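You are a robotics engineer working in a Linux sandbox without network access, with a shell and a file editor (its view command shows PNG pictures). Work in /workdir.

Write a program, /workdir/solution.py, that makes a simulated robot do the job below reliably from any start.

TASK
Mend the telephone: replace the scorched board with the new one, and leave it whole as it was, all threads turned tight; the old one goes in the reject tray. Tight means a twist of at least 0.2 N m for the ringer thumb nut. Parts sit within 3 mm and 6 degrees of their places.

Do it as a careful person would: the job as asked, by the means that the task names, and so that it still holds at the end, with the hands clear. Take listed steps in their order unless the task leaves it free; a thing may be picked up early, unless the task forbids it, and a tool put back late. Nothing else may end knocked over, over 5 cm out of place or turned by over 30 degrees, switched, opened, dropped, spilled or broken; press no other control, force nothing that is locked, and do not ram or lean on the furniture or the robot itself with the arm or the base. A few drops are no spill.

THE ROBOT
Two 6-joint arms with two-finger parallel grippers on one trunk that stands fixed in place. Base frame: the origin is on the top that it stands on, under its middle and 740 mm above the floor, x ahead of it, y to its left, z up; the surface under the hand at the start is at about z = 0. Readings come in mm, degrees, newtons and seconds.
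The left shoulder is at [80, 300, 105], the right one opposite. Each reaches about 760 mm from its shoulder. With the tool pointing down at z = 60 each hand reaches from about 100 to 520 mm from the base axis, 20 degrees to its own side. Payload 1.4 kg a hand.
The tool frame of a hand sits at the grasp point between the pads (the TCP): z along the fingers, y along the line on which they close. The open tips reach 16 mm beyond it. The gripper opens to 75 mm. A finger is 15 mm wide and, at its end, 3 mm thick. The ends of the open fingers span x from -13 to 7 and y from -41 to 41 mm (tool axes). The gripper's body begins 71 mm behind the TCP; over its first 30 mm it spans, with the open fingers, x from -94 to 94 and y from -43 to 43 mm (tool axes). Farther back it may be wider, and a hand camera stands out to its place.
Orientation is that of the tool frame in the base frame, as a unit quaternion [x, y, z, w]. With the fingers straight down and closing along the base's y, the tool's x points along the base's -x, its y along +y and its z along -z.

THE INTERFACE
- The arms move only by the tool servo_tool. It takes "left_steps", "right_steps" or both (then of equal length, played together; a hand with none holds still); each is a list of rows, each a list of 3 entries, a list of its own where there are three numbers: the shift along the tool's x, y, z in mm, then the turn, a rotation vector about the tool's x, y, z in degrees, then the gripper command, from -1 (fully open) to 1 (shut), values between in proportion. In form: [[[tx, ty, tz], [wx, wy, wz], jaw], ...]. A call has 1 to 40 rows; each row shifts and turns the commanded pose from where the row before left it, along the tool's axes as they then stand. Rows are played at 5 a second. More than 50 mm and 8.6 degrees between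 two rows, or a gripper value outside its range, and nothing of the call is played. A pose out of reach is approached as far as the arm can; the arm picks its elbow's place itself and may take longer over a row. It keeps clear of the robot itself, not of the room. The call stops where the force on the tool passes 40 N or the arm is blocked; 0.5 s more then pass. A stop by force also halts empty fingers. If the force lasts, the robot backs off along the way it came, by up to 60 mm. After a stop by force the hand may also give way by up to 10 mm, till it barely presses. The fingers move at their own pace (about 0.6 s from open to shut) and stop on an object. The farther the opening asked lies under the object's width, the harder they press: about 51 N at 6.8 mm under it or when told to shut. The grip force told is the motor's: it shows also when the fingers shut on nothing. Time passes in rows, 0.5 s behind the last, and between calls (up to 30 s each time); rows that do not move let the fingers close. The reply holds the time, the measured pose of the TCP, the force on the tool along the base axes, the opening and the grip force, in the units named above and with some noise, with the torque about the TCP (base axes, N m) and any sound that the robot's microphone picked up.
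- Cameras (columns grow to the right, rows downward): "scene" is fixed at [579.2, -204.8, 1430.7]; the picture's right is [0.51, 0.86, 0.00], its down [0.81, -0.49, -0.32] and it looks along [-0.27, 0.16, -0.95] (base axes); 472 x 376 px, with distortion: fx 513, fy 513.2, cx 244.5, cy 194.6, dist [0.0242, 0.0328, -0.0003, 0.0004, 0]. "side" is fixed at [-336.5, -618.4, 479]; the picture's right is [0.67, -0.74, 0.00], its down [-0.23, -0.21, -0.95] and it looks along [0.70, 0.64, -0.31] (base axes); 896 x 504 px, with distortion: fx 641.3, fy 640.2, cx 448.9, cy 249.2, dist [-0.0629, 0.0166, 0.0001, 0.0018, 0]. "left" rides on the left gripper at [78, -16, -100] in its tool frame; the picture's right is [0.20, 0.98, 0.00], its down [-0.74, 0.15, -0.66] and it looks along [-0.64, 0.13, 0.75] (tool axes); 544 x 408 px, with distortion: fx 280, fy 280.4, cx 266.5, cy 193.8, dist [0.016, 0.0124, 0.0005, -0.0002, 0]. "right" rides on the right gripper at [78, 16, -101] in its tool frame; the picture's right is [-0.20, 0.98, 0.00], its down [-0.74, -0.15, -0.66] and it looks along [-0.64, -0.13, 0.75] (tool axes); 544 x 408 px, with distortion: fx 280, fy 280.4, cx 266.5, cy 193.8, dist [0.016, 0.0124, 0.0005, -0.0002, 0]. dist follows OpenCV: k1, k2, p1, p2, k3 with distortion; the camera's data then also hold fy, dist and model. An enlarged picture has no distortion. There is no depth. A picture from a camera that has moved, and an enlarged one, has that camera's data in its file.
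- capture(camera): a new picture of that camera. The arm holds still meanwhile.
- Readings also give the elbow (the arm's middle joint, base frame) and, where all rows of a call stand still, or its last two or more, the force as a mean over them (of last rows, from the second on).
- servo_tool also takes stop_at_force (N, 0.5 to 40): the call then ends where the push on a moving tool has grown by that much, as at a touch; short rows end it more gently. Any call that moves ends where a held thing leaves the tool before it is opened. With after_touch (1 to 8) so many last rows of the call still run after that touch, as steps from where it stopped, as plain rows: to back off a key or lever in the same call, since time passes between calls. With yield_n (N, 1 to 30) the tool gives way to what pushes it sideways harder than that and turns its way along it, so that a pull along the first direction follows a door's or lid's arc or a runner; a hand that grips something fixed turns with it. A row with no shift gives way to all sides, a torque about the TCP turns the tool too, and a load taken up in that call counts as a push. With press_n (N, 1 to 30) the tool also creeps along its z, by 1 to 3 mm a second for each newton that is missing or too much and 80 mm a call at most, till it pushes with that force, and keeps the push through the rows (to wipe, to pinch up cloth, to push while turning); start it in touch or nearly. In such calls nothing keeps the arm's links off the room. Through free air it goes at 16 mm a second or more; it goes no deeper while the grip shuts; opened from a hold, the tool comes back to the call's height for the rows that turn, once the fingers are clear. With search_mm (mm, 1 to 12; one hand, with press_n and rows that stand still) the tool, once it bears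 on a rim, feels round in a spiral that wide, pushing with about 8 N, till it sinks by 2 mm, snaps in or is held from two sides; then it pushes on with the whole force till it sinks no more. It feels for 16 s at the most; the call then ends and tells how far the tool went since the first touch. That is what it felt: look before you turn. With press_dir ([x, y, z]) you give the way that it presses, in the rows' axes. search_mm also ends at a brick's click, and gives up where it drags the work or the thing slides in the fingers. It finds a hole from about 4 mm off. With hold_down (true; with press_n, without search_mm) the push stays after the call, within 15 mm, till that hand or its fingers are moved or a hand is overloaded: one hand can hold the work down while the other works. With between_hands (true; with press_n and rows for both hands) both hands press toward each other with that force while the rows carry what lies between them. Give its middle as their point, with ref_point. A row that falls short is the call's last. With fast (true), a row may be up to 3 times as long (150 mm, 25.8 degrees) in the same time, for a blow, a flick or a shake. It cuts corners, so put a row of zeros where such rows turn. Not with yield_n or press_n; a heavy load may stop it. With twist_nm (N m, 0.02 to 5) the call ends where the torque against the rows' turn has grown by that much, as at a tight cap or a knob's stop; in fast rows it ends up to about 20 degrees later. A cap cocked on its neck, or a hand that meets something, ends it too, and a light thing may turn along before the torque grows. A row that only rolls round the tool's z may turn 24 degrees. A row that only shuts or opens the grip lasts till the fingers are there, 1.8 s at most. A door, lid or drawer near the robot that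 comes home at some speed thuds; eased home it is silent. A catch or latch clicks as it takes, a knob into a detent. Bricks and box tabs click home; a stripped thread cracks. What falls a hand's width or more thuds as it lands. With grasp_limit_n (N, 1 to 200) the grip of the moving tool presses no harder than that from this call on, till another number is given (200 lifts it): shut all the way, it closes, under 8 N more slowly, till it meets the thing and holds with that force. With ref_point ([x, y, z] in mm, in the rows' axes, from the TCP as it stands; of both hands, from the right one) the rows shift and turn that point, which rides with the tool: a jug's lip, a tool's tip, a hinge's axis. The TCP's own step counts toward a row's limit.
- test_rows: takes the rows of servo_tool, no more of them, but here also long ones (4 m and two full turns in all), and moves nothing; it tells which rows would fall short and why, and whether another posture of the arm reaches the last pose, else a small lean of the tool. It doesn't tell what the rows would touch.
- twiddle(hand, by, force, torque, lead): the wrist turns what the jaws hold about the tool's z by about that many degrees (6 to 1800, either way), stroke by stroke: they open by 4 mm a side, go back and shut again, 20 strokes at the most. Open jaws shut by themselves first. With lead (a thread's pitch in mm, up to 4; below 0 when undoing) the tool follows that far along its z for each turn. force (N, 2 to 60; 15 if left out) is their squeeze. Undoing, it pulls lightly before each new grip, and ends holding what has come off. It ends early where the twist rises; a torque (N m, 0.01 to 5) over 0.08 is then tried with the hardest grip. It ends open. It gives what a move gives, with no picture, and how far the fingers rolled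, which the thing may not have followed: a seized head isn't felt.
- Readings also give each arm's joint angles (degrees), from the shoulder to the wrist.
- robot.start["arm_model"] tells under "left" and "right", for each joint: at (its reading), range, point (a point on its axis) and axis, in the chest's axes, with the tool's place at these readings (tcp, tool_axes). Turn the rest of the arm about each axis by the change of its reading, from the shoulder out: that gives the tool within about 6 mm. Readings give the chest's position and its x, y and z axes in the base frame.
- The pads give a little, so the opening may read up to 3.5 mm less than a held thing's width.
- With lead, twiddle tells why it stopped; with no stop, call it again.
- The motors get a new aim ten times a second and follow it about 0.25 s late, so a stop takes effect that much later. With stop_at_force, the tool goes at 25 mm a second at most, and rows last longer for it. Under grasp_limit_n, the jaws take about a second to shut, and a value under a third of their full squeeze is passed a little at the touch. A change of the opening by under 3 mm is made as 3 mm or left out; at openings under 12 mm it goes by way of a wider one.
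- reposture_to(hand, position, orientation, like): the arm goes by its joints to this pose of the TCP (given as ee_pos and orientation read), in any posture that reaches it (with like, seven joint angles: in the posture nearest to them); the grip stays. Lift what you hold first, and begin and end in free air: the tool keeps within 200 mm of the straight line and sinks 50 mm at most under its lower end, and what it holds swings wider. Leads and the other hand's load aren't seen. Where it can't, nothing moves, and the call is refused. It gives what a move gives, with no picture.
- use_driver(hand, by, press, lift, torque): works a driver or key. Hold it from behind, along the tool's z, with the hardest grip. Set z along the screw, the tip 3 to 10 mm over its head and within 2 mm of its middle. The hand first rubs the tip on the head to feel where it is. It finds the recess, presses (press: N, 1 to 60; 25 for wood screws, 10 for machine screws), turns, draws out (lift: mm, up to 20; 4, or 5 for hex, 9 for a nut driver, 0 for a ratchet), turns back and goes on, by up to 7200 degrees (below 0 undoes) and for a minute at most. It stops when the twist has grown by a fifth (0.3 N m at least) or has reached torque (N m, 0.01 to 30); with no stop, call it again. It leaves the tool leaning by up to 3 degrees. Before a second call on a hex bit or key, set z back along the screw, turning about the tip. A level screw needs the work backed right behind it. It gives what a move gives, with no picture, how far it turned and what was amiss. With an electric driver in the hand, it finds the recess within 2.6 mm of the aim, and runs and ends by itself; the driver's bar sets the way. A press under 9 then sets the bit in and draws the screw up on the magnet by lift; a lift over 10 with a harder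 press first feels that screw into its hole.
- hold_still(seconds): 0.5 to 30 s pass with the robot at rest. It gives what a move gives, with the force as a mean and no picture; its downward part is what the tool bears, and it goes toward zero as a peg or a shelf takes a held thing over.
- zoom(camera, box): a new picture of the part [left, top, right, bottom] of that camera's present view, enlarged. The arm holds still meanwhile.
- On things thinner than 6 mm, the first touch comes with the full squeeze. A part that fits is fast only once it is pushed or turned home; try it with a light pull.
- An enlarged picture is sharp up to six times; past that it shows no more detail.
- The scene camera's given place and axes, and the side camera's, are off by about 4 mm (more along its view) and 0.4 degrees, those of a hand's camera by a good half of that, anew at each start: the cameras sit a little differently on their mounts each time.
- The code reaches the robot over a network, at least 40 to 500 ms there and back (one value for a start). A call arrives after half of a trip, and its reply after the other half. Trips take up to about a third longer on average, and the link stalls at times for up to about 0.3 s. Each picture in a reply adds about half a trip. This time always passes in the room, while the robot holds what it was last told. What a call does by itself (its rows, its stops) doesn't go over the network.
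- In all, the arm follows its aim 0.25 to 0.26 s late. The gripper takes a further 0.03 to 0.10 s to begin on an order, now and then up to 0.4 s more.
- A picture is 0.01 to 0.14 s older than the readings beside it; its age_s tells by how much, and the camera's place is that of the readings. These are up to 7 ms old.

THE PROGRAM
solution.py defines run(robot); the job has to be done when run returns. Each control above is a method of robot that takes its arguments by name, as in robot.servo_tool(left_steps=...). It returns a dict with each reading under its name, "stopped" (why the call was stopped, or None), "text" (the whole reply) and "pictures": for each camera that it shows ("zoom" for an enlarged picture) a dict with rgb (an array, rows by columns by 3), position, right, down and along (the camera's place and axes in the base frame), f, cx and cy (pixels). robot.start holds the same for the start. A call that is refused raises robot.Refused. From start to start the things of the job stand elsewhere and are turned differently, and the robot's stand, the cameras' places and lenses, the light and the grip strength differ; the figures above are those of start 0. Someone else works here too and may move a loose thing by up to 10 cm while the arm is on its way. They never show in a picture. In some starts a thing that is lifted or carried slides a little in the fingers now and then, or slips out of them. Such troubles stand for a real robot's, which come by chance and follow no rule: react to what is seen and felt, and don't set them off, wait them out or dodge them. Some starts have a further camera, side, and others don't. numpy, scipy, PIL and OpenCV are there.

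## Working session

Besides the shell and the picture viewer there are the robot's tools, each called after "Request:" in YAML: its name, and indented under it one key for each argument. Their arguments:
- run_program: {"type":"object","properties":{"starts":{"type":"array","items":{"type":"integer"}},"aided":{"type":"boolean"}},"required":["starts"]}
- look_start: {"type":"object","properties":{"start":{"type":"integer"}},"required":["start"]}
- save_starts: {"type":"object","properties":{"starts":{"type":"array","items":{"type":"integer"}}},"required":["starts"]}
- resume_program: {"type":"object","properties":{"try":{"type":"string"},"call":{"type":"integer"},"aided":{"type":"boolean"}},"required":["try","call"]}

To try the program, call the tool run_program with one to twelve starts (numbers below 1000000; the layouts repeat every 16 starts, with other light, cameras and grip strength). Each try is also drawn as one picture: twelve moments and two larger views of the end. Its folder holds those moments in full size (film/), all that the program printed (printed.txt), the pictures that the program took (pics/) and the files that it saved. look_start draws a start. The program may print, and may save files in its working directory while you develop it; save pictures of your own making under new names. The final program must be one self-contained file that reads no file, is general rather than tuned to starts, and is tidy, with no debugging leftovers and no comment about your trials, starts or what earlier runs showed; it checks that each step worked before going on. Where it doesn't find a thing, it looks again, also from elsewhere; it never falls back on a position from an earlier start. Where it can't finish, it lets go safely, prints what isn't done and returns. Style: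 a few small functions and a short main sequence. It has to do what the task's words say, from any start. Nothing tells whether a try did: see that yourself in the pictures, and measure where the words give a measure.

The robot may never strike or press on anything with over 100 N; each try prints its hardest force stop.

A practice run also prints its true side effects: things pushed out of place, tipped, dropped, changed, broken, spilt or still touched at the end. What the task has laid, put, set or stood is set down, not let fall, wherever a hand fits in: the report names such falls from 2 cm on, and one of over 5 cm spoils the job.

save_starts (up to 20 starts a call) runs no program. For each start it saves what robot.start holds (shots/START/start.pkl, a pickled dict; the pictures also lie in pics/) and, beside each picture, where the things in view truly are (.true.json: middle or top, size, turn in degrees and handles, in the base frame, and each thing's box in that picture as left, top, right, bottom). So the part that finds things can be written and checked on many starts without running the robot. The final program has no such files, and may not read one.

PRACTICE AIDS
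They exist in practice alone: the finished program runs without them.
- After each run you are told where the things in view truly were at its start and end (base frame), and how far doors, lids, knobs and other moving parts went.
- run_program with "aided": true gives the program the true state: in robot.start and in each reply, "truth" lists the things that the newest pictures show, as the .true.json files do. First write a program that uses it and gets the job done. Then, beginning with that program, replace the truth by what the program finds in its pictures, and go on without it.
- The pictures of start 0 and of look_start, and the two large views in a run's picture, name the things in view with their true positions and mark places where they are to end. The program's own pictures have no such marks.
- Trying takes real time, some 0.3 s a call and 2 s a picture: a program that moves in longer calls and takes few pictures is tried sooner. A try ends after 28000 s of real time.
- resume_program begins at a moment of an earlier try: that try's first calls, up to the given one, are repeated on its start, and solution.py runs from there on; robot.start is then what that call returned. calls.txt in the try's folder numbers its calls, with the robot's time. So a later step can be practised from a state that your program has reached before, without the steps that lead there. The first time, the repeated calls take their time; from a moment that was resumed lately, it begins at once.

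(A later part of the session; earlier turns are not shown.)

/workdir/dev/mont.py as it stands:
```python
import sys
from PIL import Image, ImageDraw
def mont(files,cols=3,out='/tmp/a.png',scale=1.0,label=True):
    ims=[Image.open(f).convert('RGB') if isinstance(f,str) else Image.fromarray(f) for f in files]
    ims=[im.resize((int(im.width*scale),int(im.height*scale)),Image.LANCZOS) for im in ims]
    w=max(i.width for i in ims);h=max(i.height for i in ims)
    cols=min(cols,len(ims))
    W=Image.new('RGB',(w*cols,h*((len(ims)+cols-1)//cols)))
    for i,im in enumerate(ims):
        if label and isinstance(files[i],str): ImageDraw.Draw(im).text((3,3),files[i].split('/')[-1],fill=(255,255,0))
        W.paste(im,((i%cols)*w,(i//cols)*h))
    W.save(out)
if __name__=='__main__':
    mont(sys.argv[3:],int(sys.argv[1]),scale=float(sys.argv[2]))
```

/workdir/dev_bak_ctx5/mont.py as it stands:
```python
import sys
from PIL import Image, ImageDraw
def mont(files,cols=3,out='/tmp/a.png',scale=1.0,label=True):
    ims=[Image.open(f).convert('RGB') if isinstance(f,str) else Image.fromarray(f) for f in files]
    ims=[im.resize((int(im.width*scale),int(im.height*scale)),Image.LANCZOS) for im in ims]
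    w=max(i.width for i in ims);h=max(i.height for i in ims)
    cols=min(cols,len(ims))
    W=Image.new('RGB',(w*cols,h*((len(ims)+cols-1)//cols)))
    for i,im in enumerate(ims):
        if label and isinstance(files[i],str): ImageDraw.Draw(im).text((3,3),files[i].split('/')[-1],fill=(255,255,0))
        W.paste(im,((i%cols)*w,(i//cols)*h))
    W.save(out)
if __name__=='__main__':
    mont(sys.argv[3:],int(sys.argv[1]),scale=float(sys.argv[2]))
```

```bash
cd /workdir; cat dev/p2_models.py; cat dev/wrap.py; cat dev/res.sh dev/tp.py dev/tp.sh dev/t62.py
```

```text
# ---------------------------------------------------------------- the things
# Each has its origin in the middle of its underside. The telephone's x runs along the handset, its y to the rear.

CREAM, DARK, RED, STEEL, WHITE = (168, 160, 132), (46, 50, 53), (150, 45, 45), (138, 144, 147), (175, 179, 176)


def rect(width, depth, z, x=0, y=0, corner=0):
    sx, sy = np.array([1, -1, -1, 1]), np.array([1, 1, -1, -1])
    return np.vstack([np.c_[x + sx * (width / 2 - corner * (1 - np.cos(a))), y + sy * (depth / 2 - corner * (1 - np.sin(a))), np.full(4, z)]
                      for a in np.linspace(0, np.pi / 2, 4 if corner else 1)])


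def box(width, depth, low, high, x=0, y=0, corner=0):
    return np.vstack([rect(width, depth, z, x, y, corner) for z in (low, high)])


def lathe(profile, x=0, y=0, sides=20):
    a = np.arange(sides) * 2 * np.pi / sides
    return np.vstack([np.c_[x + r * np.cos(a), y + r * np.sin(a), np.full(sides, z)] for r, z in profile])


def base_solids():
    solids = [(box(156, 216, 0, 11.5, corner=10), DARK, NO_EDGES), (box(156, 216, 11.5, 12, corner=10), DARK, OUTLINE),
              (np.vstack([rect(148.4, 208.4, 12, corner=5), rect(146, 206, 16, corner=5)]), STEEL, OUTLINE)]
    for x, y in product((-52, 52), (-50, 62)):
        solids += [(lathe([(6.9, 16), (6.9, 18)], x, y, 16), STEEL, CREASES), (lathe([(3, 18), (3, 30), (1.8, 32)], x, y, 12), STEEL, OUTLINE)]
    return solids


def board_solids(transformer):
    solids = [(box(124, 160, 0, 2), (51, 107, 70)), (box(27.7, 21.5, 2, 23.7, 0, 7.8), transformer),
              (lathe([(5, 2), (5, 11.9)], 48, 12.7, 12), DARK), (box(17.7, 7, 2, 4.6, 47, -13.8), DARK)]
    solids += [(lathe([(5, 2), (5, 11.5)], -48, y, 12), (25, 45, 85)) for y in (-1.3, 16.7)]
    solids += [(lathe([(7, 2), (7, 2.1)], x, y, 16), WHITE) for x in (-52, 52) for y in (-55, 57)]
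    return [(corners, colour, OUTLINE) for corners, colour in solids]


def ringer_solids():
    bells = [(lathe([(20, 5), (20.5, 13.3), (17.4, 19.9), (4, 23)], x), (130, 108, 50), OUTLINE) for x in (-22.4, 22.4)]
    coil = lathe([(4.9, -10.6), (4.9, 10.6)], 8, -17, 12)[:, ::-1]
    return [(box(122, 44, 0, 3), STEEL, OUTLINE), (coil, (120, 63, 33), OUTLINE)] + bells


def nut_solids():
    return [(lathe([(12, 25), (12, 35)]), DARK, OUTLINE), (lathe([(6.7, 0), (6.7, 25)]), DARK, OUTLINE),
            (lathe([(3.1, 34.9), (3.1, 35.1)], sides=12), (10, 10, 10), OUTLINE)]


def keypad_solids():
    face = frame((0, 0, 31.1)) @ spin(0, 12)
    keys = [(put(face, box(11.7, 11.7, 0, 4.3, 17 * i, 17.3 * j - 0.3)), WHITE, OUTLINE) for i in (-1, 0, 1) for j in (-1.5, -0.5, 0.5, 1.5)]
    return [(np.vstack([rect(55.2, 72.4, 0), put(face, rect(55.2, 74, 0))]), DARK, OUTLINE), (box(122, 21, 0, 2.6), STEEL, OUTLINE)] + keys


def housing_solids():
    def roof(corners):
        return corners + np.outer(np.minimum(54.8, 51 + 0.214 * corners[:, 1]), (0, 0, 1))

    eaves = np.vstack([rect(156, 216, -4.3, corner=9), rect(156, 0, -4.3, y=18), rect(147, 207, 0, corner=6), rect(147, 0, 0, y=18)])
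    solids = [(np.vstack([rect(156, 216, 0, corner=9), roof(eaves)]), CREAM, OUTLINE), (roof(box(59.2, 77.2, 0, 0.2, y=-50.2)), (60, 66, 72), WINDOW),
              (roof(box(50, 10.7, 0, 0.2, y=2)), WHITE, OUTLINE), (box(72, 21.3, 54.8, 81.2, y=52), CREAM, CREASES)]
    for x in (-36.1, 36.1):
        solids.append((np.vstack([rect(13.3, 66.4, 54.8, x, 52), rect(13.3, 54.7, 84, x, 52)]), CREAM, CREASES))
        solids += [(np.vstack([rect(13.3, 7.7, 84, x, 52 + s * 23.5), rect(13.3, 3.7, 99, x, 52 + s * 25)]), CREAM, CREASES) for s in (-1, 1)]
    return solids


def handset_solids():
    ring = lathe([(1, 0)], sides=16)
    ring = np.sign(ring) * abs(ring) ** 0.6
    handle = np.vstack([np.c_[np.full(16, x), 17.2 * ring[:, 0], (top + 26 + (top - 26) * ring[:, 1]) / 2]
                        for x, top in ((-74, 44.4), (-45, 47.5), (45, 47.5), (74, 44.4))])
    return [(handle, CREAM, OUTLINE)] + [(lathe([(28, 0), (28, 11), (25.8, 26.5), (16, 38.9)], x, sides=24), CREAM, OUTLINE) for x in (-79, 79)]


def tray_solids():
    walls = [box(4, 196, 0, 31.9, x=87.9 * s) for s in (-1, 1)] + [box(156, 4, 0, 31.9, y=107.9 * s) for s in (-1, 1)]
    return [(box(180, 220, 0, 32, corner=12), RED, WINDOW)] + [(corners, RED, NO_EDGES) for corners in walls + [box(179, 219, 0, 4, corner=12)]]


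def finger_solids(opening):
    """The fingers' tips and shanks in the tool frame."""
    sections = [(15, -6.2, 3.9, 2.6), (-8.3, -24.6, 2.8, 9.1), (-64, -66, 8, 31)]
    rings = [np.array([(x, opening / 2 + y, z) for x, y in ((front, 0), (back, 0), (back, thick), (front, min(thick, 8)))])
             for z, front, back, thick in sections]
    return [(np.vstack(rings[k:k + 2]) * (1, side, 1), DARK, OUTLINE) for k in (0, 1) for side in (-1, 1)]


def finger_points(opening):
    rings = np.array([np.linspace(corners[:4], corners[4:], 6) for corners, _, _ in finger_solids(opening)])
    return np.linspace(rings[:, :, [0, 3]], rings[:, :, [1, 2]], 6).reshape(-1, 3)


SHEET = frame((0, -96, 0)) @ spin(0, -28)
NUTS = ("left nut", "right nut")
SHAPES = {name: Shape(solids) for name, solids in {
    "base": base_solids(), "scorched board": board_solids((40, 36, 34)) + [(lathe([(34, 2), (34, 2.1)], 0, 5, 12), (55, 48, 42), NO_EDGES)],
    "new board": board_solids((130, 110, 40)), "ringer": ringer_solids(), "left nut": nut_solids(), "right nut": nut_solids(),
    "keypad": keypad_solids(), "housing": housing_solids(), "handset": handset_solids(),
    "pad": [(box(140, 180, 0, 8, corner=4), (176, 120, 139), OUTLINE)], "tray": tray_solids(),
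    "leaflet": [(put(SHEET, box(420, 3, 0, 300)), (192, 191, 185), OUTLINE)]}.items()}
SEATS = {"scorched board": (0, 5, 18), "new board": (0, 5, 18), "ringer": (0, 62, 20), "left nut": (-52, 62, 23), "right nut": (52, 62, 23),
         "keypad": (0, -50, 20), "housing": (0, 0, 12), "handset": (0, 52, 71)}


# The turns, as (axis, angle), from upright into the other ways in which a thing can lie or lean, upside down last.
TOPPLED = {"handset": [(0, 113), (0, -113), (0, 142), (0, -142), (0, 180)], "ringer": [(0, 95), (0, -95), (0, 180)],
           "keypad": [(0, 90), (0, -90), (0, 168)], **dict.fromkeys(NUTS, [(1, 78), (1, 115), (1, -115), (1, 180)])}


def grounded(name, M, floor=0):
    """A pose raised or lowered till the thing touches a level floor."""
    return raised(M, floor - put(M, SHAPES[name].points)[:, 2].min())


def rests(name):
    return [grounded(name, spin(*turn)) for turn in [(0, 0), *TOPPLED.get(name, ())]]


def joined(parts):
    """One shape from several things, given as {name: pose in the new shape's frame}."""
    return Shape([(put(M, corners), colour, kind) for name, M in parts.items() for corners, colour, kind in SHAPES[name].solids])


"""dev wrapper: logging, drawings, state pickles, resume"""
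import os,sys,time,pickle,json,traceback; os.environ['OMP_NUM_THREADS']='1'
sys.path.insert(0,'/workdir/dev')
from dv import *
from PIL import Image
class G: raw=[]; drops={}; n=0; t=0; log=None; truth={}; k=0; bench=None; recs=[]; moves=[]; depth=0
def L(*a): print(f'{G.n:4d} {G.t:5.0f} '+' '*G.depth,*a,file=G.log,flush=True)
def r1(x): return np.round(np.asarray(x,float),1).tolist()
SKIP=('head pan','left_','right_','chest','time','stops so','stopped','truth')
class Proxy:
    def __init__(s,robot): s.robot=robot; s.start=robot.start; s.Refused=robot.Refused
    def __getattr__(s,name):
        f=getattr(s.robot,name)
        def call(**k):
            r=f(**k); G.n+=1; G.t=r.get('time',G.t); G.last=r
            if r.get('truth'): G.truth=truths(r['truth']); G.raw=r['truth']
            if name=='servo_tool':
                extra=[l for l in r['text'].split('\n') if l and not l.startswith(SKIP) and 'joints allow' not in l]
                if r['stopped'] or extra: L('  !',(r['stopped'] or '')[:150],[e[:150] for e in extra])
            return r
        return call
def hook(name,after=None,show=True):
    f=getattr(prog,name)
    def g(*a,**k):
        if show: L(name,*[x for x in a if isinstance(x,(str,int,float))],*[f'{x.arm.side} tilt{x.tilt}' for x in a if isinstance(x,Grip)])
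        G.depth+=1
        try: r=f(*a,**k)
        finally: G.depth-=1
        if after: after(r,*a,**k)
        return r
    setattr(prog,name,g)
def save(view,items,tag,rec):
    G.k+=1; name=f'v{G.n:04d}_{tag.replace(" ","")}'
    Image.fromarray(draw(view,items,1.5)).save('dbg/'+name+'.jpg',quality=85)
    pickle.dump((cv2.imencode('.png',view.rgb)[1],np.packbits(view.clear),view.pose,view.f,view.centre,rec),open('dbg/'+name+'.pkl','wb'))
def vs_truth(name,M):
    T=G.truth.get('nut' if name in NUTS else name)
    if not T: return ''
    N,tilt=min(T,key=lambda t:norm(t[0][:3,3]-M[:3,3])); return f'T{r1(change(N,M)[[0,1,2,5]])} {tilt}'
def install():
    fit0,scan0=prog.fit,prog.support
    def fit_(*a,**k): r=fit0(*a,**k); G.fits.append(r[2]); return r
    def scan_(*a,**k):
        r=scan0(*a,**k)
        if a[2][1] is not None: G.scans.append(r)
        return r
    G.fits,G.scans=[],[]; prog.fit,prog.support=fit_,scan_
    look0=prog.look
    def look(bench,arm,name,view=None,*aa,**kk):
        view=view or arm.view(); root=bench.root(name); before=bench.footing(name); G.fits,G.scans=[],[]; P0=arm.pose(); V0=copy(view)
        rec=dict(root=root,poses=dict(bench.poses),pile=bench.pile(name),hand=P0,opening=arm.opening,held=arm.held,in_hand=arm.in_hand)
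        try: M=look0(bench,arm,name,view,*aa,**kk)
        except Trouble:
            L('LOST',root,q(G.fits),q(G.scans)); save(view,[(joined(bench.pile(name)),before)]+prog.around(bench,arm,bench.pile(name)),'lost_'+root,rec); raise
        R=M@inv(bench.pile(name)[name]); back=P0@inv(arm.pose()); rec['found']=back@R
        L('look',root,[round(G.fits[-1],2)],r1(G.scans),'moved',r1(change(before,R)),'arm',r1(change(P0,arm.pose())[:3]),vs_truth(root,R@bench.pile(name)[root]))
        save(V0,[(s,back@N) for s,N in [(joined(bench.pile(name)),R),arm.fingers()]+([(SHAPES[arm.held],arm.load())] if arm.held else [])],root,rec)
        return M
    prog.look=look
    held0=prog.see_held
    def see_held(arm,view):
        G.fits=[]; before=arm.in_hand; rec=dict(held=arm.held,in_hand=before,hand=arm.pose(),opening=arm.opening)
        try: held0(arm,view)
        finally:
            L('held',arm.held,q(G.fits),'slid',r1(change(inv(before),inv(arm.in_hand))),'o',arm.opening,vs_truth(arm.held,arm.load()) if arm.held else '')
            if arm.held: save(view,[(SHAPES[arm.held],arm.load()),arm.fingers()],'held_'+arm.held,rec)
    prog.see_held=see_held
    note0=Arm.note
    def note(arm,reply):
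        arm.force,arm.torque=(np.array(reply[f'{arm.side}_{k}']) for k in ('force','ft_torque')); return note0(arm,reply)
    Arm.note=note
    play0=Arm.play
    def play(arm,postures,free,**k):
        r=play0(arm,postures,free,**k); G.moves.append((G.n,arm.side,joints(inv(arm.foot)@arm.aim),arm.q,arm.force,arm.torque,arm.held,arm.push,free,r,arm.droop,arm.skew)); return r
    Arm.play=play
    settle0=Arm.settle
    def settle(arm,M,*a,**k):
        n=G.n; settle0(arm,M,*a,**k); L('settle',G.n-n,r1(change(M,arm.pose())))
    Arm.settle=settle
    open0=Arm.open_to
    def open_to(arm,w):
        P=arm.pose(); open0(arm,w); L('jaws',w,'->',arm.opening,r1(change(P,arm.pose())[:3]))
    Arm.open_to=open_to
    press0=Arm.press
    def press(arm,f):
        P=arm.pose(); press0(arm,f)
        if f: L('press',f,r1(arm.pose()[:3,3]-P[:3,3]),'F',arm.force)
    Arm.press=press
    ff0=Arm.find_fingers
    def ff(arm):
        m=arm.mount; G.fits=[]; ff0(arm); L('fingers',arm.side,q(G.fits),r1(change(m,arm.mount)))
    Arm.find_fingers=ff
    for n in ('reach_for','lift','set_down','carry','lower_onto_base','plan_places','unscrew','start_nut','withdraw','line_up','back_off','find_again','approach','inspect','leave','take_hold','train','hold_in_place'): hook(n)
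    def pr(*a):
        L('PRINT',*a); print(*a); e=sys.exception()
        if e and not isinstance(e,Trouble): L('EXC',"".join(l for l in traceback.format_exc().splitlines(True) if "prog.py" in l or not l.startswith(" "))[-700:])
    prog.print=pr
    def ident(r,b,shape,ways,ev,near):
        M=r[1]; n=min(SHAPES,key=lambda n:norm(SHAPES[n].high-shape.high)+norm(SHAPES[n].low-shape.low)+0.01*abs(len(SHAPES[n].points)-len(shape.points)))
        T=[t for t in G.raw if NAMES.get(t['name'])==('nut' if 'nut' in n else n) and 'centre' in t]; c=put(M,shape.middle)
        T=min(T,key=lambda t:norm(t['centre']-c)) if T else None
        L('identify',n,len(ev),'colour',round(r[2],2),'edges',round(r[3],2),r1([*c,yaw_of(M),lean_of(M)]),T and ('T',r1(c-T['centre']),T['yaw'],T['tilt']))
        mont([draw(e.view,[(shape,M)]+e.known[-1:],1,False) for e in ev],3,out=f'dbg/v{G.n:04d}_ident.jpg')
        pickle.dump((n,near,M,[(cv2.imencode('.png',e.view.rgb)[1],np.packbits(e.view.clear),e.view.pose,e.view.f,e.view.centre,e.known) for e in ev]),open(f'dbg/v{G.n:04d}_ident.pkl','wb'))
    hook('identify',ident,False)
    hook('choose_spot',lambda r,b,n,w:r.grip and r.grip.tilt==ODD and L('spot',n,round(r.cost,1),r.grip.arm.side,'width',r.grip.width,'goal',r1([*r.goal[:2,3],lean_of(r.goal)]),'leans',r1([180-lean_of(M@r.grip.hand) for M in (b.poses.get(n,r.goal),r.goal)])),False)
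    hook('sight',lambda r,*a,**k:G.sights.append(r),False); G.sights=[]
    hook('find_vantage',lambda r,*a,**k:(L('sights',len(G.sights),r1(np.percentile(G.sights,[50,100])),round(sight(a[0],a[1],a[1].q,a[2]))),G.sights.clear()),False)
    for n in ('touch_down','misfit','nut_height','clutter'): hook(n,lambda r,*a,n=n,**k:L(n,r1(r)),False)
    hook('stroke',lambda r,bench,name,sw,last,**k:L('stroke to',last,'at',round(yaw_of(inv(bench.poses['base'])@sw.arm.pose())+180),'F',*G.moves[-2][4:6],'off',r1(put(inv(bench.poses[name])@sw.arm.pose(),PAD))),False)
    hook('survey',lambda r,b:L({n:r1([*M[:2,3],yaw_of(M)]) for n,M in b.poses.items() if n not in SEATS or n=='new board'},b.walls))
    bo=prog.back_off
    def back_off(bench,arm):
        if arm is bench.arms[0] and getattr(G,'step',None) is not None and G.depth==0: dump(bench,f'stateT{G.n}.pkl',G.step)
        return bo(bench,arm)
    prog.back_off=back_off
    att=prog.attempt
    def attempt(bench,step,name):
        if G.depth: return att(bench,step,name)
        k=[i for i,s in enumerate(prog.STEPS) if s[1]==name and s[0].__name__==step.__name__][0]
        G.step=k; dump(bench,f'state{k}.pkl',k); L('==== STEP',k,step.__name__,name,'real',round(time.time()-G.t0),'cpu',round(time.process_time()))
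        if k>=G.stop: raise SystemExit
        return att(bench,step,name)
    prog.attempt=attempt
def dump(bench,f,k):
    r=bench.robot; bench.robot=None
    for a in bench.arms: a.robot=None
    pickle.dump((bench,k,G.n),open(f,'wb')); bench.robot=r
    for a in bench.arms: a.robot=r
def q(v): return ([round(max(v),2),len(v)] if len(v)>4 else np.round(v,2).tolist())
def run(robot,resume=None,stop=99):
    os.makedirs('dbg',exist_ok=True); G.log=open('log.txt','w'); G.t0=time.time(); G.stop=stop; install(); p=Proxy(robot)
    if resume:
        bench,k,G.n=pickle.load(open(resume,'rb')); bench.robot=p
        for a in bench.arms:
            a.robot=p
            if len(a.errors)==21: a.errors=np.r_[a.errors[:18],np.zeros(6)]; a.doubt=np.pad(a.doubt[:18,:18],(0,6)); a.mark=None
        bench.__dict__.setdefault('askew',set()); bench.__dict__.setdefault('front',GRID[bench.headroom>0][:,0].min())
        if 'stateT' in resume:
            for a in bench.arms: prog.back_off(bench,a)
        prog.Bench=lambda r:bench; prog.survey=lambda b:setattr(prog,'Bench',Bench); keep=prog.attempt
        def attempt(b,step,name):
            if G.depth or [i for i,s in enumerate(prog.STEPS) if s[1]==name and s[0].__name__==step.__name__][0]>=k: keep(b,step,name)
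        prog.attempt=attempt
    try: prog.run(p); L('DONE')
    except SystemExit: L('STOPPED')
    except Exception: L('EXC',"".join(l for l in traceback.format_exc().splitlines(True) if "prog.py" in l or not l.startswith(" "))[-700:])
    finally: pickle.dump(G.moves,open('moves.pkl','wb')); L('real',round(time.time()-G.t0),'cpu',round(time.process_time()),'MB',__import__('resource').getrusage(0).ru_maxrss//1000)
#!/bin/sh
# res.sh run step stop
R="'/workdir/runs/$1/state$2.pkl',"
cat > /workdir/solution.py <<F
import sys; sys.path.insert(0,'/workdir/dev')
import wrap
def run(robot): wrap.run(robot, ${1:+"$R"} stop=${3:-99})
F
cd /workdir/dev; sh build.sh
[ -n "$1" ] && grep "STEP $2 " /workdir/runs/$1/log.txt
true
import sys,os; sys.path.insert(0,'/workdir/dev')
from dv import *
from ts import Fake
def follow(a,path,*x,**k): a.q=a.goal=np.array(path[-1],float)
prog.Arm.follow=follow
def bench_of(i):
    f=f'/workdir/dev/bench{i}.pkl'
    if os.path.exists(f): return pickle.load(open(f,'rb'))
    r=Fake(i); b=Bench(r); prog.HOME,keep=FOLDED,prog.HOME; r.d['scene']=[r.d['scene'][k] for k in (0,2,1)]
    survey(b); prog.HOME=keep; b.robot=None
    for a in b.arms: a.home=a.q=a.goal=HOME+(a.home[0],0,0,0,0,0); a.robot=None
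    pickle.dump(b,open(f,'wb')); return b
def pic(b):
    im=((b.headroom>0)[...,None]*np.array([90,110,140])).astype(np.uint8).repeat(3,0).repeat(3,1)
    px=lambda P:((P[:,1::-1]-GRID[0,0,1::-1])*.3+1).astype(np.int32)
    for n,M in b.poses.items():
        S=SHAPES[n]; c=(S.low+S.high)/2; cv2.polylines(im,[px(put(M,rect(*(S.high-S.low)[:2],0,*c[:2])))],True,(255,255,255) if n in b.seated else (255,255,0))
    return np.ascontiguousarray(im[::-1,::-1][40:330])
def dry(i,seed=0):
    b=bench_of(i); b.chance=np.random.default_rng(seed); t=time.time(); txt=[]; im=None
    def do(name,c,g,goal):
        if g is None: raise Trouble('no grip for '+name)
        a=g.arm; a.jaws=g.wide; travel(b,a,a.posture(hover(a,name,b.poses[name],g.hand))); e=a.q[2]
        del b.poses[name]; b.seated.discard(name); a.held,a.in_hand,a.grip,a.jaws=name,inv(g.hand),g,g.width
        travel(b,a,a.posture(hover(a,name,goal,g.hand))); a.held=None; b.poses[name]=goal; txt.append(f'{name[:2]} {a.side[0]}{g.tilt}:{c:.0f}'+(f'e{min(e,a.q[2]):.0f}' if min(e,a.q[2])<36 else ''))
    try:
        for step,name in STEPS:
            if step is bring_near:
                plan_places(b,name)
                if name in b.places: txt.append('RELAY'); do(name,*way_aside(b,name))
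            elif step is put_aside: do(name,*way_aside(b,name))
            else:
                if needs_regrip(b,name): txt.append('RELAY'); do(name,*way_aside(b,name))
                if step is reject: im=pic(b)
                do(name,*choose_grip(b,name,*goals_of(b,name)))
                if step is not reject: b.seated.add(name)
    except Trouble as e: txt.append(f'!!!! {name} {e}')
    print(i,round(time.time()-t),' '.join(txt),flush=True); return pic(b) if im is None else im
if __name__=='__main__':
  mont([dry(int(i),int(os.environ.get('SEED',0))) for i in sys.argv[1:]],2,out=f'/tmp/p{sys.argv[1]}.png')
export OMP_NUM_THREADS=1 OPENBLAS_NUM_THREADS=1
(python3 tp.py 0 1 2 3 4 5 6 7 > /tmp/o1 2>&1 & python3 tp.py 8 9 10 11 12 13 14 15 > /tmp/o2 2>&1; wait); cat /tmp/o1 /tmp/o2; python3 mont.py 2 0.7 /tmp/p0.png /tmp/p8.png
from t17 import *
import re,time,os
def cases():
    for f in sorted(glob.glob('../runs/04[0-9]_start*/dbg/*_ident.pkl')+glob.glob('../runs/038_start*/dbg/*_ident.pkl')):
        d=f.split('/dbg')[0]; n=int(f.split('/v')[-1][:4]); L=[l for l in open(d+'/log.txt') if l.split() and l.split()[0]==str(n) and 'identify' in l]
        m=re.search(r"\[(.*?)\] \('T', \[(.*?)\], (.*?), (.*?)\)",L[-1]) if L else None
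        if m: yield f,d,np.array(eval(m[1]))[:3]-eval(m[2]),float(m[4]),L[-1].split('colour')[1][:16],norm(eval(m[2]))
def load(f,d):
    name,near,M,ev=pickle.load(open(f,'rb')); sts=glob.glob(d+'/state*.pkl'); b=pickle.load(open(sts[0],'rb'))[0]
    b.__dict__.setdefault('front',GRID[b.headroom>0][:,0].min()); E=[]
    for png,clear,pose,f_,c,known in ev:
        rgb=cv2.imdecode(png,1); v=View(dict(f=f_,cx=c[0],cy=c[1],rgb=rgb),pose); v.clear=np.unpackbits(clear)[:rgb.shape[0]*rgb.shape[1]].reshape(rgb.shape[:2])
        E.append((v,known))
    return name,near,M,b,E
if __name__=='__main__':
    seen={}
    for k,(f,d,true,tilt,old,err) in enumerate(cases()):
        seen[d]=seen.get(d,0)+1
        if seen[d]>2 or k%2!=int(sys.argv[1]): continue
        name,near,M0,b,E=load(f,d)
        if name not in SEATS or len(sys.argv)>2 and sys.argv[2] not in name: continue
        t=time.time(); shape=SHAPES[name]; ev=[prog.Evidence(v,shape,known,b.over_table,near) for v,known in E]
        _,M,colour,edges=prog.identify(b,shape,prog.ways_to_lie(name,yaw_of(M0)),ev,near)
        print(f[8:19],f[-14:-10],name,len(ev),'near',round(norm((near-true)[:2])),'old',old,round(err),'| new',round(colour,2),round(edges,2),'err',round(norm(put(M,shape.middle)-true)),'lean',round(lean_of(M)),tilt,round(time.time()-t),'s',flush=True)
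```

```bash
cd /workdir; cat dev/lg.sh; sh dev/lg.sh 045_start61 1080 1400 'settle\|jaws\|sights\|withdraw\|carry' | cut -c1-170 | tail -120
```

```text
#!/bin/sh
# lg.sh run from to : brief log
awk -v a=${2:-0} -v b=${3:-99999} '$1+0>=a && $1+0<=b || $1+0==0' /workdir/runs/$1/log.txt | grep -v "head pan" | grep -v "${4:-jaws\|press\|settle}" | sed 's/, / /g; s/  */ /g; s/-0\.0/0/g; s/\b0\.0\b/0/g' | cut -c1-170
 0 0 survey
1083 2019 held handset [0.44 0.44] slid [0 0 -0.2 0 0.1 -0.1] o 33.8 T[-4.1 -3.6 2.0 1.1] 1
1083 2019 look base [0.47] [] moved [0 -0.9 0 0 0 0] arm [0 -0.2 0] T[2.5 -3.6 0 1.3] 0
1091 2029 touch_down -0.4
1092 2029 held handset [0.42 0.42] slid [0 0.1 -0.1 0 0 0] o 33.8 T[-3.9 -3.8 1.6 1.4] 1
1092 2029 misfit [1.0 0.1 0.1]
1092 2029 line_up 0.5
1093 2029 held handset [0.41 0.41] slid [0 0 0 0 0 -0.1] o 33.8 T[-3.9 -3.8 1.6 1.4] 2
1093 2029 look base [0.46] [] moved [0.2 0.2 -0.1 0.1 0 -0.1] arm [-0.1 -0.1 0] T[2.7 -3.4 -0.1 1.2] 0
1101 2036 held handset [0.4 0.4] slid [0 0 0 0 0 0] o 33.8 T[-4.5 -2.0 0.8 1.1] 1
1101 2036 look base [0.45] [] moved [-0.5 0.5 0.2 -0.1 0.1 -0.1] arm [0.1 0.2 0.1] T[2.2 -2.9 0.2 1.2] 0
1108 2042 held handset [0.4 0.4] slid [0 0 0.1 0.1 0 0] o 33.8 T[-4.2 -2.5 2.3 1.0] 2
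1108 2042 look base [0.45] [] moved [0.4 0 0.2 -0.1 0 0.1] arm [0 0.1 0.1] T[2.6 -2.9 0.2 1.2] 0
1110 2043 held handset [0.4 0.39] slid [0 0 0 0 0.1 0] o 33.8 T[-3.6 -4.0 1.3 1.2] 1
1110 2043 look base [0.46] [] moved [0.2 -0.6 0 0.1 0 0.1] arm [-0.1 -0.2 0] T[2.8 -3.5 0 1.3] 0
1120 2055 inspect handset
1121 2055 look base [0.44] [5.2 5.3] moved [-0.6 2.0 -0.2 0 0 0] arm [-0.1 0.1 -0.1] T[2.2 -1.5 -0.2 1.3] 0
1123 2058 look base [0.45] [5.6 5.8] moved [-0.3 -0.4 0 0.1 0 0.1] arm [0 -0.1 0] T[1.9 -1.9 0 1.4] 0
1125 2062 look base [0.43] [5.2 5.3] moved [-0.2 0.5 0.1 0.2 0 0.2] arm [-0.1 0.2 0] T[1.6 -1.5 0.1 1.6] 0
1127 2068 look base [0.45] [5.6 5.7] moved [1.0 -0.1 -0.4 0 -0.1 -0.1] arm [0 0.5 0.1] T[2.7 -1.5 -0.4 1.5] 0
1127 2068 misfit [5.9 0.1 1.1]
1127 2068 misfit [5.9 0.1 1.1]
1127 2068 hold_in_place handset
1127 2068 reach_for handset right tilt24
1127 2068 train base
1129 2077 look base [0.46] [5.6 5.7] moved [-0.3 -1.3 -0.1 0 0 0.2] arm [0 -0.4 -0.2] T[2.4 -2.8 -0.1 1.7] 0
1131 2079 look base [0.46] [5.2 5.2] moved [0 0.3 -0.1 0 0 0] arm [0 -0.1 -0.1] T[2.3 -2.5 -0.1 1.7] 0
1133 2082 look base [0.46] [5.8 6.0] moved [0 0.9 0 -0.1 0 -0.2] arm [0 0.2 0] T[2.3 -1.6 0 1.5] 0
1136 2086 look base [0.46] [] moved [0.5 -0.6 0 0 0 -0.2] arm [0 0 0] T[2.8 -2.2 0 1.3] 0
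1143 2093 line_up 0.5
1144 2093 held handset [0.34 0.36] slid [-0.2 -0.3 -0.7 0 1.1 1.0] o 33.6 T[-0.1 -1.7 0.3 2.1] 0
1144 2093 look base [0.46] [] moved [-0.2 -0.3 0.2 -0.1 0 -0.1] arm [0.1 0 0.1] T[2.6 -2.5 0.2 1.2] 0
1147 2096 held handset [0.37 0.36] slid [0.1 0 -0.5 -0.2 -0.7 0.1] o 33.6 T[0.4 -2.5 1.2 2.2] 1
1147 2096 look base [0.47] [] moved [0 0.5 0.2 -0.1 0 0] arm [0 0.1 0.1] T[2.6 -2.1 0.2 1.2] 0
1154 2101 held handset [0.39 0.35] slid [0 0 -0.2 -0.4 -0.3 0] o 33.6 T[0.3 -3.4 0 2.2] 1
1154 2101 look base [0.46] [] moved [0.1 -1.2 0.2 -0.1 0 0.1] arm [0 -0.3 0.1] T[2.7 -3.3 0.2 1.3] 0
1161 2106 held handset [0.43 0.39] slid [0 0 0 -0.4 -0.1 0] o 33.6 T[0.3 -3.1 0.3 2.2] 1
1161 2106 look base [0.48] [] moved [-0.1 0.2 0.3 0 0 0] arm [0.1 -0.2 0.1] T[2.6 -3.1 0.3 1.3] 0
1171 2118 inspect handset
1172 2118 look base [0.37] [4.0 4.2] moved [0.2 1.5 -0.3 0.1 0 0.2] arm [0 0.1 -0.1] T[2.7 -1.6 -0.3 1.5] 0
1174 2122 look base [0.43] [5.0 5.0] moved [-0.5 1.7 -0.4 0.3 0 0] arm [0.1 0.2 -0.1] T[2.2 0.1 -0.4 1.5] 0
1176 2126 look base [0.42] [4.3 4.5] moved [-0.5 -2.2 0.1 0 0.1 0.1] arm [0 -0.3 -0.1] T[1.7 -2.2 0.1 1.6] 0
1178 2132 look base [0.43] [5.0 5.0] moved [1.1 1.6 -0.5 0.3 0 0] arm [-0.2 -0.1 0] T[2.8 -0.5 -0.5 1.6] 0
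1178 2132 misfit [4.9 0.5 0.9]
1178 2132 misfit [4.9 0.5 0.9]
1178 2132 hold_in_place handset
1178 2132 reach_for handset right tilt24
1178 2132 train base
1180 2140 look base [0.47] [5.8 5.8] moved [-0.5 -1.0 -0.1 -0.1 0 -0.1] arm [0 0 -0.1] T[2.3 -1.5 -0.1 1.5] 0
1182 2142 look base [0.47] [5.5 5.5] moved [0.1 0 -0.1 -0.1 0 0] arm [0 0 -0.1] T[2.4 -1.5 -0.1 1.5] 0
1184 2145 look base [0.47] [5.9 5.9] moved [0.1 -1.2 0.1 0 0 0.1] arm [0 -0.4 0] T[2.5 -2.7 0.1 1.5] 0
1187 2149 look base [0.46] [] moved [0.6 0.2 0.2 0 0 -0.1] arm [0 0 0.1] T[3.1 -2.5 0.2 1.4] 0
1193 2155 line_up 0.5
1194 2155 held handset [0.41 0.4] slid [-0.2 -0.3 -0.5 0.2 0.8 1.0] o 33.8 T[0.7 -2.1 -0.3 1.8] 0
1194 2155 look base [0.47] [] moved [-0.5 0.1 0.3 0 0 -0.2] arm [0.1 0 0.1] T[2.7 -2.4 0.3 1.3] 0
1202 2162 held handset [0.4 0.39] slid [0 0 -0.2 -0.1 -0.3 0.1] o 33.8 T[0.9 -2.7 1.4 2.4] 1
1202 2162 look base [0.48] [] moved [0.3 -0.1 0.2 -0.1 0 0] arm [0 0 0.1] T[3.0 -2.5 0.2 1.3] 0
1209 2167 held handset [0.41 0.39] slid [0 0 0.1 0 0.1 0] o 33.8 T[1.7 -2.7 0.4 2.3] 1
1209 2167 look base [0.48] [] moved [0 0.2 0.1 0 0 0] arm [0 0 0] T[2.9 -2.4 0.1 1.3] 0
1217 2174 held handset [0.42 0.41] slid [0.1 0.1 -0.4 -0.5 -0.6 0] o 33.8 T[1.4 -2.0 0.9 2.0] 1
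1217 2174 look base [0.47] [] moved [-0.1 -0.1 0 0 0 0] arm [0 0 0] T[2.8 -2.5 0 1.3] 0
1223 2182 inspect handset
1224 2182 look base [0.42] [4.9 4.9] moved [-0.1 1.2 -0.3 0.1 0 -0.2] arm [0 0.1 -0.1] T[2.7 -1.2 -0.3 1.1] 0
1226 2185 look base [0.44] [5.2 5.3] moved [0.4 -0.5 -0.2 0.2 0 0.2] arm [0 -0.1 0] T[3.1 -1.7 -0.2 1.3] 0
1228 2189 look base [0.42] [5.0 5.2] moved [-0.2 0.2 -0.1 0.2 0 0.3] arm [0.1 0.1 0] T[2.8 -1.5 -0.1 1.6] 0
1230 2196 look base [0.35] [3.2 3.4] moved [0.1 0.3 -0.3 0.1 -0.1 -0.2] arm [0 0.2 -0.1] T[2.9 -1.2 -0.3 1.3] 0
1230 2196 misfit [2.5 0.7 2.0]
1230 2196 misfit [2.5 0.7 2.0]
1230 2196 hold_in_place handset
1230 2196 reach_for handset right tilt24
1230 2196 train base
1232 2203 look base [0.46] [5.9 6.0] moved [-0.4 -1.1 -0.1 0 0 0.2] arm [0 -0.2 -0.1] T[2.5 -2.4 -0.1 1.5] 0
1234 2206 look base [0.46] [5.3 5.3] moved [-0.1 1.2 0 -0.1 0.1 -0.1] arm [0.1 0.3 0] T[2.4 -1.1 0 1.4] 0
1236 2208 look base [0.44] [5.4 5.6] moved [0.2 -1.5 0.1 -0.1 0 0.1] arm [0 -0.3 0] T[2.6 -2.7 0.1 1.4] 0
1241 2214 look base [0.48] [] moved [0.7 0.1 0.1 0 -0.1 -0.1] arm [0 0 0] T[3.4 -2.6 0.1 1.3] 0
1245 2218 line_up 0.5
1246 2218 held handset [0.42 0.35] slid [0 0.1 -1.4 0.2 0.1 0.3] o 33.6 T[0.1 -1.7 0.8 1.9] 0
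1246 2218 look base [0.49] [] moved [-0.5 0.8 0.3 0 0 -0.1] arm [0.1 0.1 0.2] T[2.9 -1.8 0.3 1.2] 0
1254 2226 held handset [0.42 0.34] slid [0 0 -0.2 0 0 0] o 33.6 T[0.1 -1.9 0.7 1.0] 1
1254 2226 look base [0.47] [] moved [0 0.2 0.1 0 -0.1 0] arm [0 0.1 0] T[2.9 -1.6 0.1 1.2] 0
1258 2228 held handset [0.43 0.35] slid [0 0 0 -0.1 0 0.1] o 33.6 T[-0.1 -1.7 0.9 1.2] 1
1258 2228 look base [0.48] [] moved [-0.2 0.2 0.1 -0.1 -0.1 -0.1] arm [0 0.2 0.1] T[2.7 -1.4 0.1 1.1] 0
1262 2235 inspect handset
1263 2235 look base [0.46] [5.4 5.5] moved [-0.2 0.5 -0.2 0 0 0.2] arm [-0.1 0 -0.1] T[2.5 -0.9 -0.2 1.3] 0
1265 2238 look base [0.47] [5.8 6.1] moved [0.1 -0.3 -0.1 0.1 0 0] arm [0 0 0] T[2.6 -1.2 -0.1 1.3] 0
1267 2242 look base [0.45] [5.7 6.0] moved [-0.2 -1.0 0.1 0 0 0.1] arm [-0.3 -0.1 0] T[2.5 -2.2 0.1 1.4] 0
1269 2246 look base [0.33] [2.9 3.1] moved [-0.7 -0.1 -0.2 0 0.1 -0.1] arm [-0.4 -0.2 0] T[1.8 -2.3 -0.2 1.3] 0
1269 2246 misfit [4.3 0.2 1.1]
1269 2246 PRINT handset: the handset is off its seat
1269 2246 back_off
1270 2249 back_off
1271 2250 misfit [4.3 0.2 1.1]
1271 2250 hold_in_place handset
1271 2250 reach_for handset right tilt24
1271 2250 train base
1273 2257 look base [0.48] [5.4 5.5] moved [0.8 1.5 -0.1 0 0 0.1] arm [0 0.1 -0.1] T[2.5 -0.8 -0.1 1.4] 0
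1275 2259 look base [0.47] [5.4 5.5] moved [-0.1 -0.1 0 -0.1 0 0] arm [0 0 0] T[2.5 -0.9 0 1.3] 0
1277 2262 look base [0.44] [5.7 5.6] moved [0.2 -0.5 0 -0.1 0 0] arm [0 -0.1 0] T[2.7 -1.4 0 1.4] 0
1283 2269 look base [0.46] [] moved [0.4 -0.1 0.3 -0.1 0 -0.3] arm [0.1 0 0.1] T[3.1 -1.5 0.3 1.1] 0
1286 2273 line_up 0.5
1287 2273 held handset [0.41 0.36] slid [0 0.2 -1.5 -0.1 -0.1 0.7] o 33.4 T[1.5 -1.3 -0.1 1.6] 0
1287 2273 look base [0.48] [] moved [-0.1 -0.5 0.2 0 0 0.1] arm [0 -0.1 0.1] T[3.0 -2.0 0.2 1.2] 0
1291 2276 held handset [0.44 0.4] slid [0 0 -0.3 -0.4 -0.1 0.2] o 33.4 T[1.5 -0.4 0.1 2.0] 1
1291 2276 look base [0.47] [] moved [-0.1 0.8 0.2 -0.1 0 -0.1] arm [0.1 0.1 0.1] T[2.9 -1.2 0.2 1.1] 0
1298 2282 held handset [0.44 0.4] slid [0 -0.1 0 -0.4 0 0.2] o 33.4 T[1.3 -2.1 -0.1 1.3] 2
1298 2282 look base [0.47] [] moved [0 -0.7 0.2 -0.1 0 0.1] arm [0 -0.1 0] T[2.9 -1.9 0.2 1.2] 0
1305 2287 held handset [0.45 0.4] slid [0 -0.1 0 -0.4 0 0.1] o 33.4 T[1.5 -1.6 0 2.1] 2
1305 2287 look base [0.48] [] moved [0.1 -0.3 0 -0.1 0 0.1] arm [0 -0.3 0] T[3.0 -2.2 0 1.2] 0
1315 2298 inspect handset
1316 2298 look base [0.36] [3.7 3.9] moved [0.3 0.8 -0.3 0.2 0 -0.4] arm [0 0.1 -0.1] T[3.3 -1.3 -0.3 0.8] 0
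1318 2302 look base [0.37] [3.6 3.7] moved [-0.1 0.5 -0.2 0.2 0 -0.1] arm [0.1 0.1 0] T[3.2 -0.9 -0.2 0.7] 0
1320 2308 look base [0.38] [4.7 4.9] moved [0.1 -0.3 0.1 0.1 0 0.6] arm [0 0.1 0] T[3.3 -1.2 0.1 1.3] 0
1322 2314 look base [0.42] [4.3 4.6] moved [-0.4 -0.7 -0.4 0.2 -0.1 -0.1] arm [-0.3 -0.1 0] T[3.0 -1.9 -0.4 1.2] 0
1322 2314 misfit [0.9 0.4 2.0]
1322 2314 leave
1322 2314 back_off
1323 2317 back_off
1326 2323 DONE
1326 2323 real 2748 cpu 275 MB 192
```

```bash
cd /workdir; sh dev/lg.sh 045_start61 1136 1172 'xxxx' | cut -c1-150; sh dev/lg.sh 045_start61 1254 1263 'xxxx' | cut -c1-150; for s in 49 54 62 60 63 65 66; do echo == $s; grep -h "misfit\|hold_in_place\|PRINT" runs/045_start$s/log.txt | tail -9 | cut -c1-100 | tr -s ' ' | tr '\n' ';'; echo; done
```

```text
 0 0 survey
1136 2086 look base [0.46] [] moved [0.5 -0.6 0 0 0 -0.2] arm [0 0 0] T[2.8 -2.2 0 1.3] 0
1143 2093 settle 7 [0.1 -0.6 -0.2 0.1 -0.1 0.1]
1143 2093 line_up 0.5
1144 2093 held handset [0.34 0.36] slid [-0.2 -0.3 -0.7 0 1.1 1.0] o 33.6 T[-0.1 -1.7 0.3 2.1] 0
1144 2093 look base [0.46] [] moved [-0.2 -0.3 0.2 -0.1 0 -0.1] arm [0.1 0 0.1] T[2.6 -2.5 0.2 1.2] 0
1146 2096 settle 2 [0.1 -0.1 0 -0.1 0 0]
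1147 2096 held handset [0.37 0.36] slid [0.1 0 -0.5 -0.2 -0.7 0.1] o 33.6 T[0.4 -2.5 1.2 2.2] 1
1147 2096 look base [0.47] [] moved [0 0.5 0.2 -0.1 0 0] arm [0 0.1 0.1] T[2.6 -2.1 0.2 1.2] 0
1153 2101 settle 6 [-1.1 0.9 -1.1 0 -0.2 -0.1]
1154 2101 held handset [0.39 0.35] slid [0 0 -0.2 -0.4 -0.3 0] o 33.6 T[0.3 -3.4 0 2.2] 1
1154 2101 look base [0.46] [] moved [0.1 -1.2 0.2 -0.1 0 0.1] arm [0 -0.3 0.1] T[2.7 -3.3 0.2 1.3] 0
1160 2106 settle 6 [-1.1 0.9 -1.3 0 -0.1 -0.1]
1161 2106 held handset [0.43 0.39] slid [0 0 0 -0.4 -0.1 0] o 33.6 T[0.3 -3.1 0.3 2.2] 1
1161 2106 look base [0.48] [] moved [-0.1 0.2 0.3 0 0 0] arm [0.1 -0.2 0.1] T[2.6 -3.1 0.3 1.3] 0
1167 2112 settle 6 [-0.1 0.4 0 -0.2 -0.1 0]
1169 2114 jaws 52 -> 51.5 [-0.8 -0.2 -0.5]
1169 2114 withdraw handset
1171 2118 inspect handset
1172 2118 look base [0.37] [4.0 4.2] moved [0.2 1.5 -0.3 0.1 0 0.2] arm [0 0.1 -0.1] T[2.7 -1.6 -0.3 1.5] 0
 0 0 survey
1254 2226 held handset [0.42 0.34] slid [0 0 -0.2 0 0 0] o 33.6 T[0.1 -1.9 0.7 1.0] 1
1254 2226 look base [0.47] [] moved [0 0.2 0.1 0 -0.1 0] arm [0 0.1 0] T[2.9 -1.6 0.1 1.2] 0
1257 2228 settle 3 [-0.3 -0.1 -0.1 -0.2 0 0.1]
1258 2228 held handset [0.43 0.35] slid [0 0 0 -0.1 0 0.1] o 33.6 T[-0.1 -1.7 0.9 1.2] 1
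1258 2228 look base [0.48] [] moved [-0.2 0.2 0.1 -0.1 -0.1 -0.1] arm [0 0.2 0.1] T[2.7 -1.4 0.1 1.1] 0
1260 2231 jaws 52 -> 51.5 [-0.1 -0.1 0]
1260 2231 withdraw handset
1262 2235 inspect handset
1263 2235 look base [0.46] [5.4 5.5] moved [-0.2 0.5 -0.2 0 0 0.2] arm [-0.1 0 -0.1] T[2.5 -0.9 -0.2 1.3] 0
== 49
 942 1785 misfit [1.0, 0.3, 2.4]; 959 1820 PRINT housing: the base is not to be seen; 991 1888 misfit [1.0, 0.2, 1.3];1002 1909 PRINT handset: the handset is not to be seen;1079 2033 misfit [2.3, 0.4, 1.6];1099 2060 misfit [2.1, 0.3, 0.8];1099 2060 misfit [2.1, 0.3, 0.8];1099 2060 hold_in_place handset;1156 2129 misfit [1.4, 0.1, 0.6];
== 54
 835 1831 misfit [0.5, 0.0, 0.4]; 840 1838 misfit [1.2, 0.1, 0.6]; 891 1916 misfit [1.4, 0.1, 0.7]; 906 1944 PRINT handset: the handset is not to be seen; 962 2035 misfit [2.0, 0.0, 2.6]; 995 2077 misfit [4.0, 0.4, 1.9]; 995 2077 misfit [4.0, 0.4, 1.9]; 995 2077 hold_in_place handset;1053 2152 misfit [0.7, 0.4, 0.9];
== 62
1084 2312 misfit [2.4, 0.3, 6.8];1111 2353 misfit [1.6, 0.2, 7.4];1114 2359 PRINT handset: the handset doesn't go onto its seat;1136 2394 misfit [3.7, 0.0, 13.3];1163 2436 misfit [2.9, 0.3, 5.9];1195 2481 misfit [5.5, 0.3, 0.2];1195 2481 misfit [5.5, 0.3, 0.2];1195 2481 hold_in_place handset;1234 2546 misfit [1.1, 0.4, 0.5];
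== 60
 455 956 misfit [0.6, 1.2, 0.2]; 772 1624 misfit [0.1, 0.1, 1.7]; 777 1631 misfit [1.3, 0.4, 0.8]; 811 1687 misfit [0.3, 0.2, 0.5]; 848 1747 misfit [1.0, 0.2, 0.7]; 879 1782 misfit [2.1, 0.2, 1.4]; 879 1782 misfit [2.1, 0.2, 1.4]; 879 1782 hold_in_place handset; 926 1843 misfit [1.0, 0.0, 1.0];
== 63
 488 1183 misfit [3.2, 0.1, -0.7]; 493 1191 misfit [1.3, 0.6, 0.8]; 819 1959 PRINT keypad: the fingers met something on the way to the keypad; 835 1990 PRINT keypad: the left arm was stopped: stopped in row 7 (left hand): the held thing lef; 886 2082 misfit [1.4, 0.0, 1.5]; 891 2091 misfit [1.1, 0.2, 0.8]; 926 2164 misfit [0.7, 0.2, 2.5]; 963 2237 misfit [1.0, 0.2, 0.6]; 993 2282 misfit [0.8, 0.8, 0.4];
== 65
 485 1025 misfit [1.8, 0.5, -0.4]; 824 1715 misfit [0.5, 0.0, 1.1]; 829 1722 misfit [0.9, 0.1, 0.8]; 860 1775 misfit [0.5, 0.2, 1.7]; 906 1846 misfit [0.7, 0.2, 0.3]; 933 1880 misfit [5.8, 0.2, 1.6]; 933 1880 misfit [5.8, 0.2, 1.6]; 933 1880 hold_in_place handset; 981 1940 misfit [1.4, 0.1, 0.5];
== 66
 914 1974 misfit [0.4, 0.1, 1.1]; 955 2041 misfit [3.5, 0.3, 1.4]; 980 2076 misfit [1.7, 0.3, 0.5]; 980 2076 misfit [1.7, 0.3, 0.5]; 980 2076 hold_in_place handset;1029 2152 misfit [2.1, 0.4, 1.0];1029 2152 misfit [2.1, 0.4, 1.0];1029 2152 hold_in_place handset;1063 2208 misfit [0.3, 0.2, 0.5];
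```

```bash
cd /workdir; ls runs/045_start61/ ; ls runs/045_start61/dbg | awk -F_ '$1>="v1160" && $1<="v1180"'; python3 dev/mont.py 3 0.7 runs/045_start61/dbg/v1161_held_handset.jpg runs/045_start61/dbg/v1161_base.jpg runs/045_start61/dbg/v117[2468]_base.jpg
```

```text
calls.txt
dbg
film
film.png
log.txt
moves.pkl
pics
printed.txt
solution.py
state0.pkl
state1.pkl
state10.pkl
state11.pkl
state12.pkl
state13.pkl
state14.pkl
state2.pkl
state3.pkl
state4.pkl
state5.pkl
state6.pkl
state7.pkl
state8.pkl
state9.pkl
stateT1013.pkl
stateT1269.pkl
v1161_base.jpg
v1161_base.pkl
v1161_held_handset.jpg
v1161_held_handset.pkl
v1172_base.jpg
v1172_base.pkl
v1174_base.jpg
v1174_base.pkl
v1176_base.jpg
v1176_base.pkl
v1178_base.jpg
v1178_base.pkl
v1180_base.jpg
v1180_base.pkl
```

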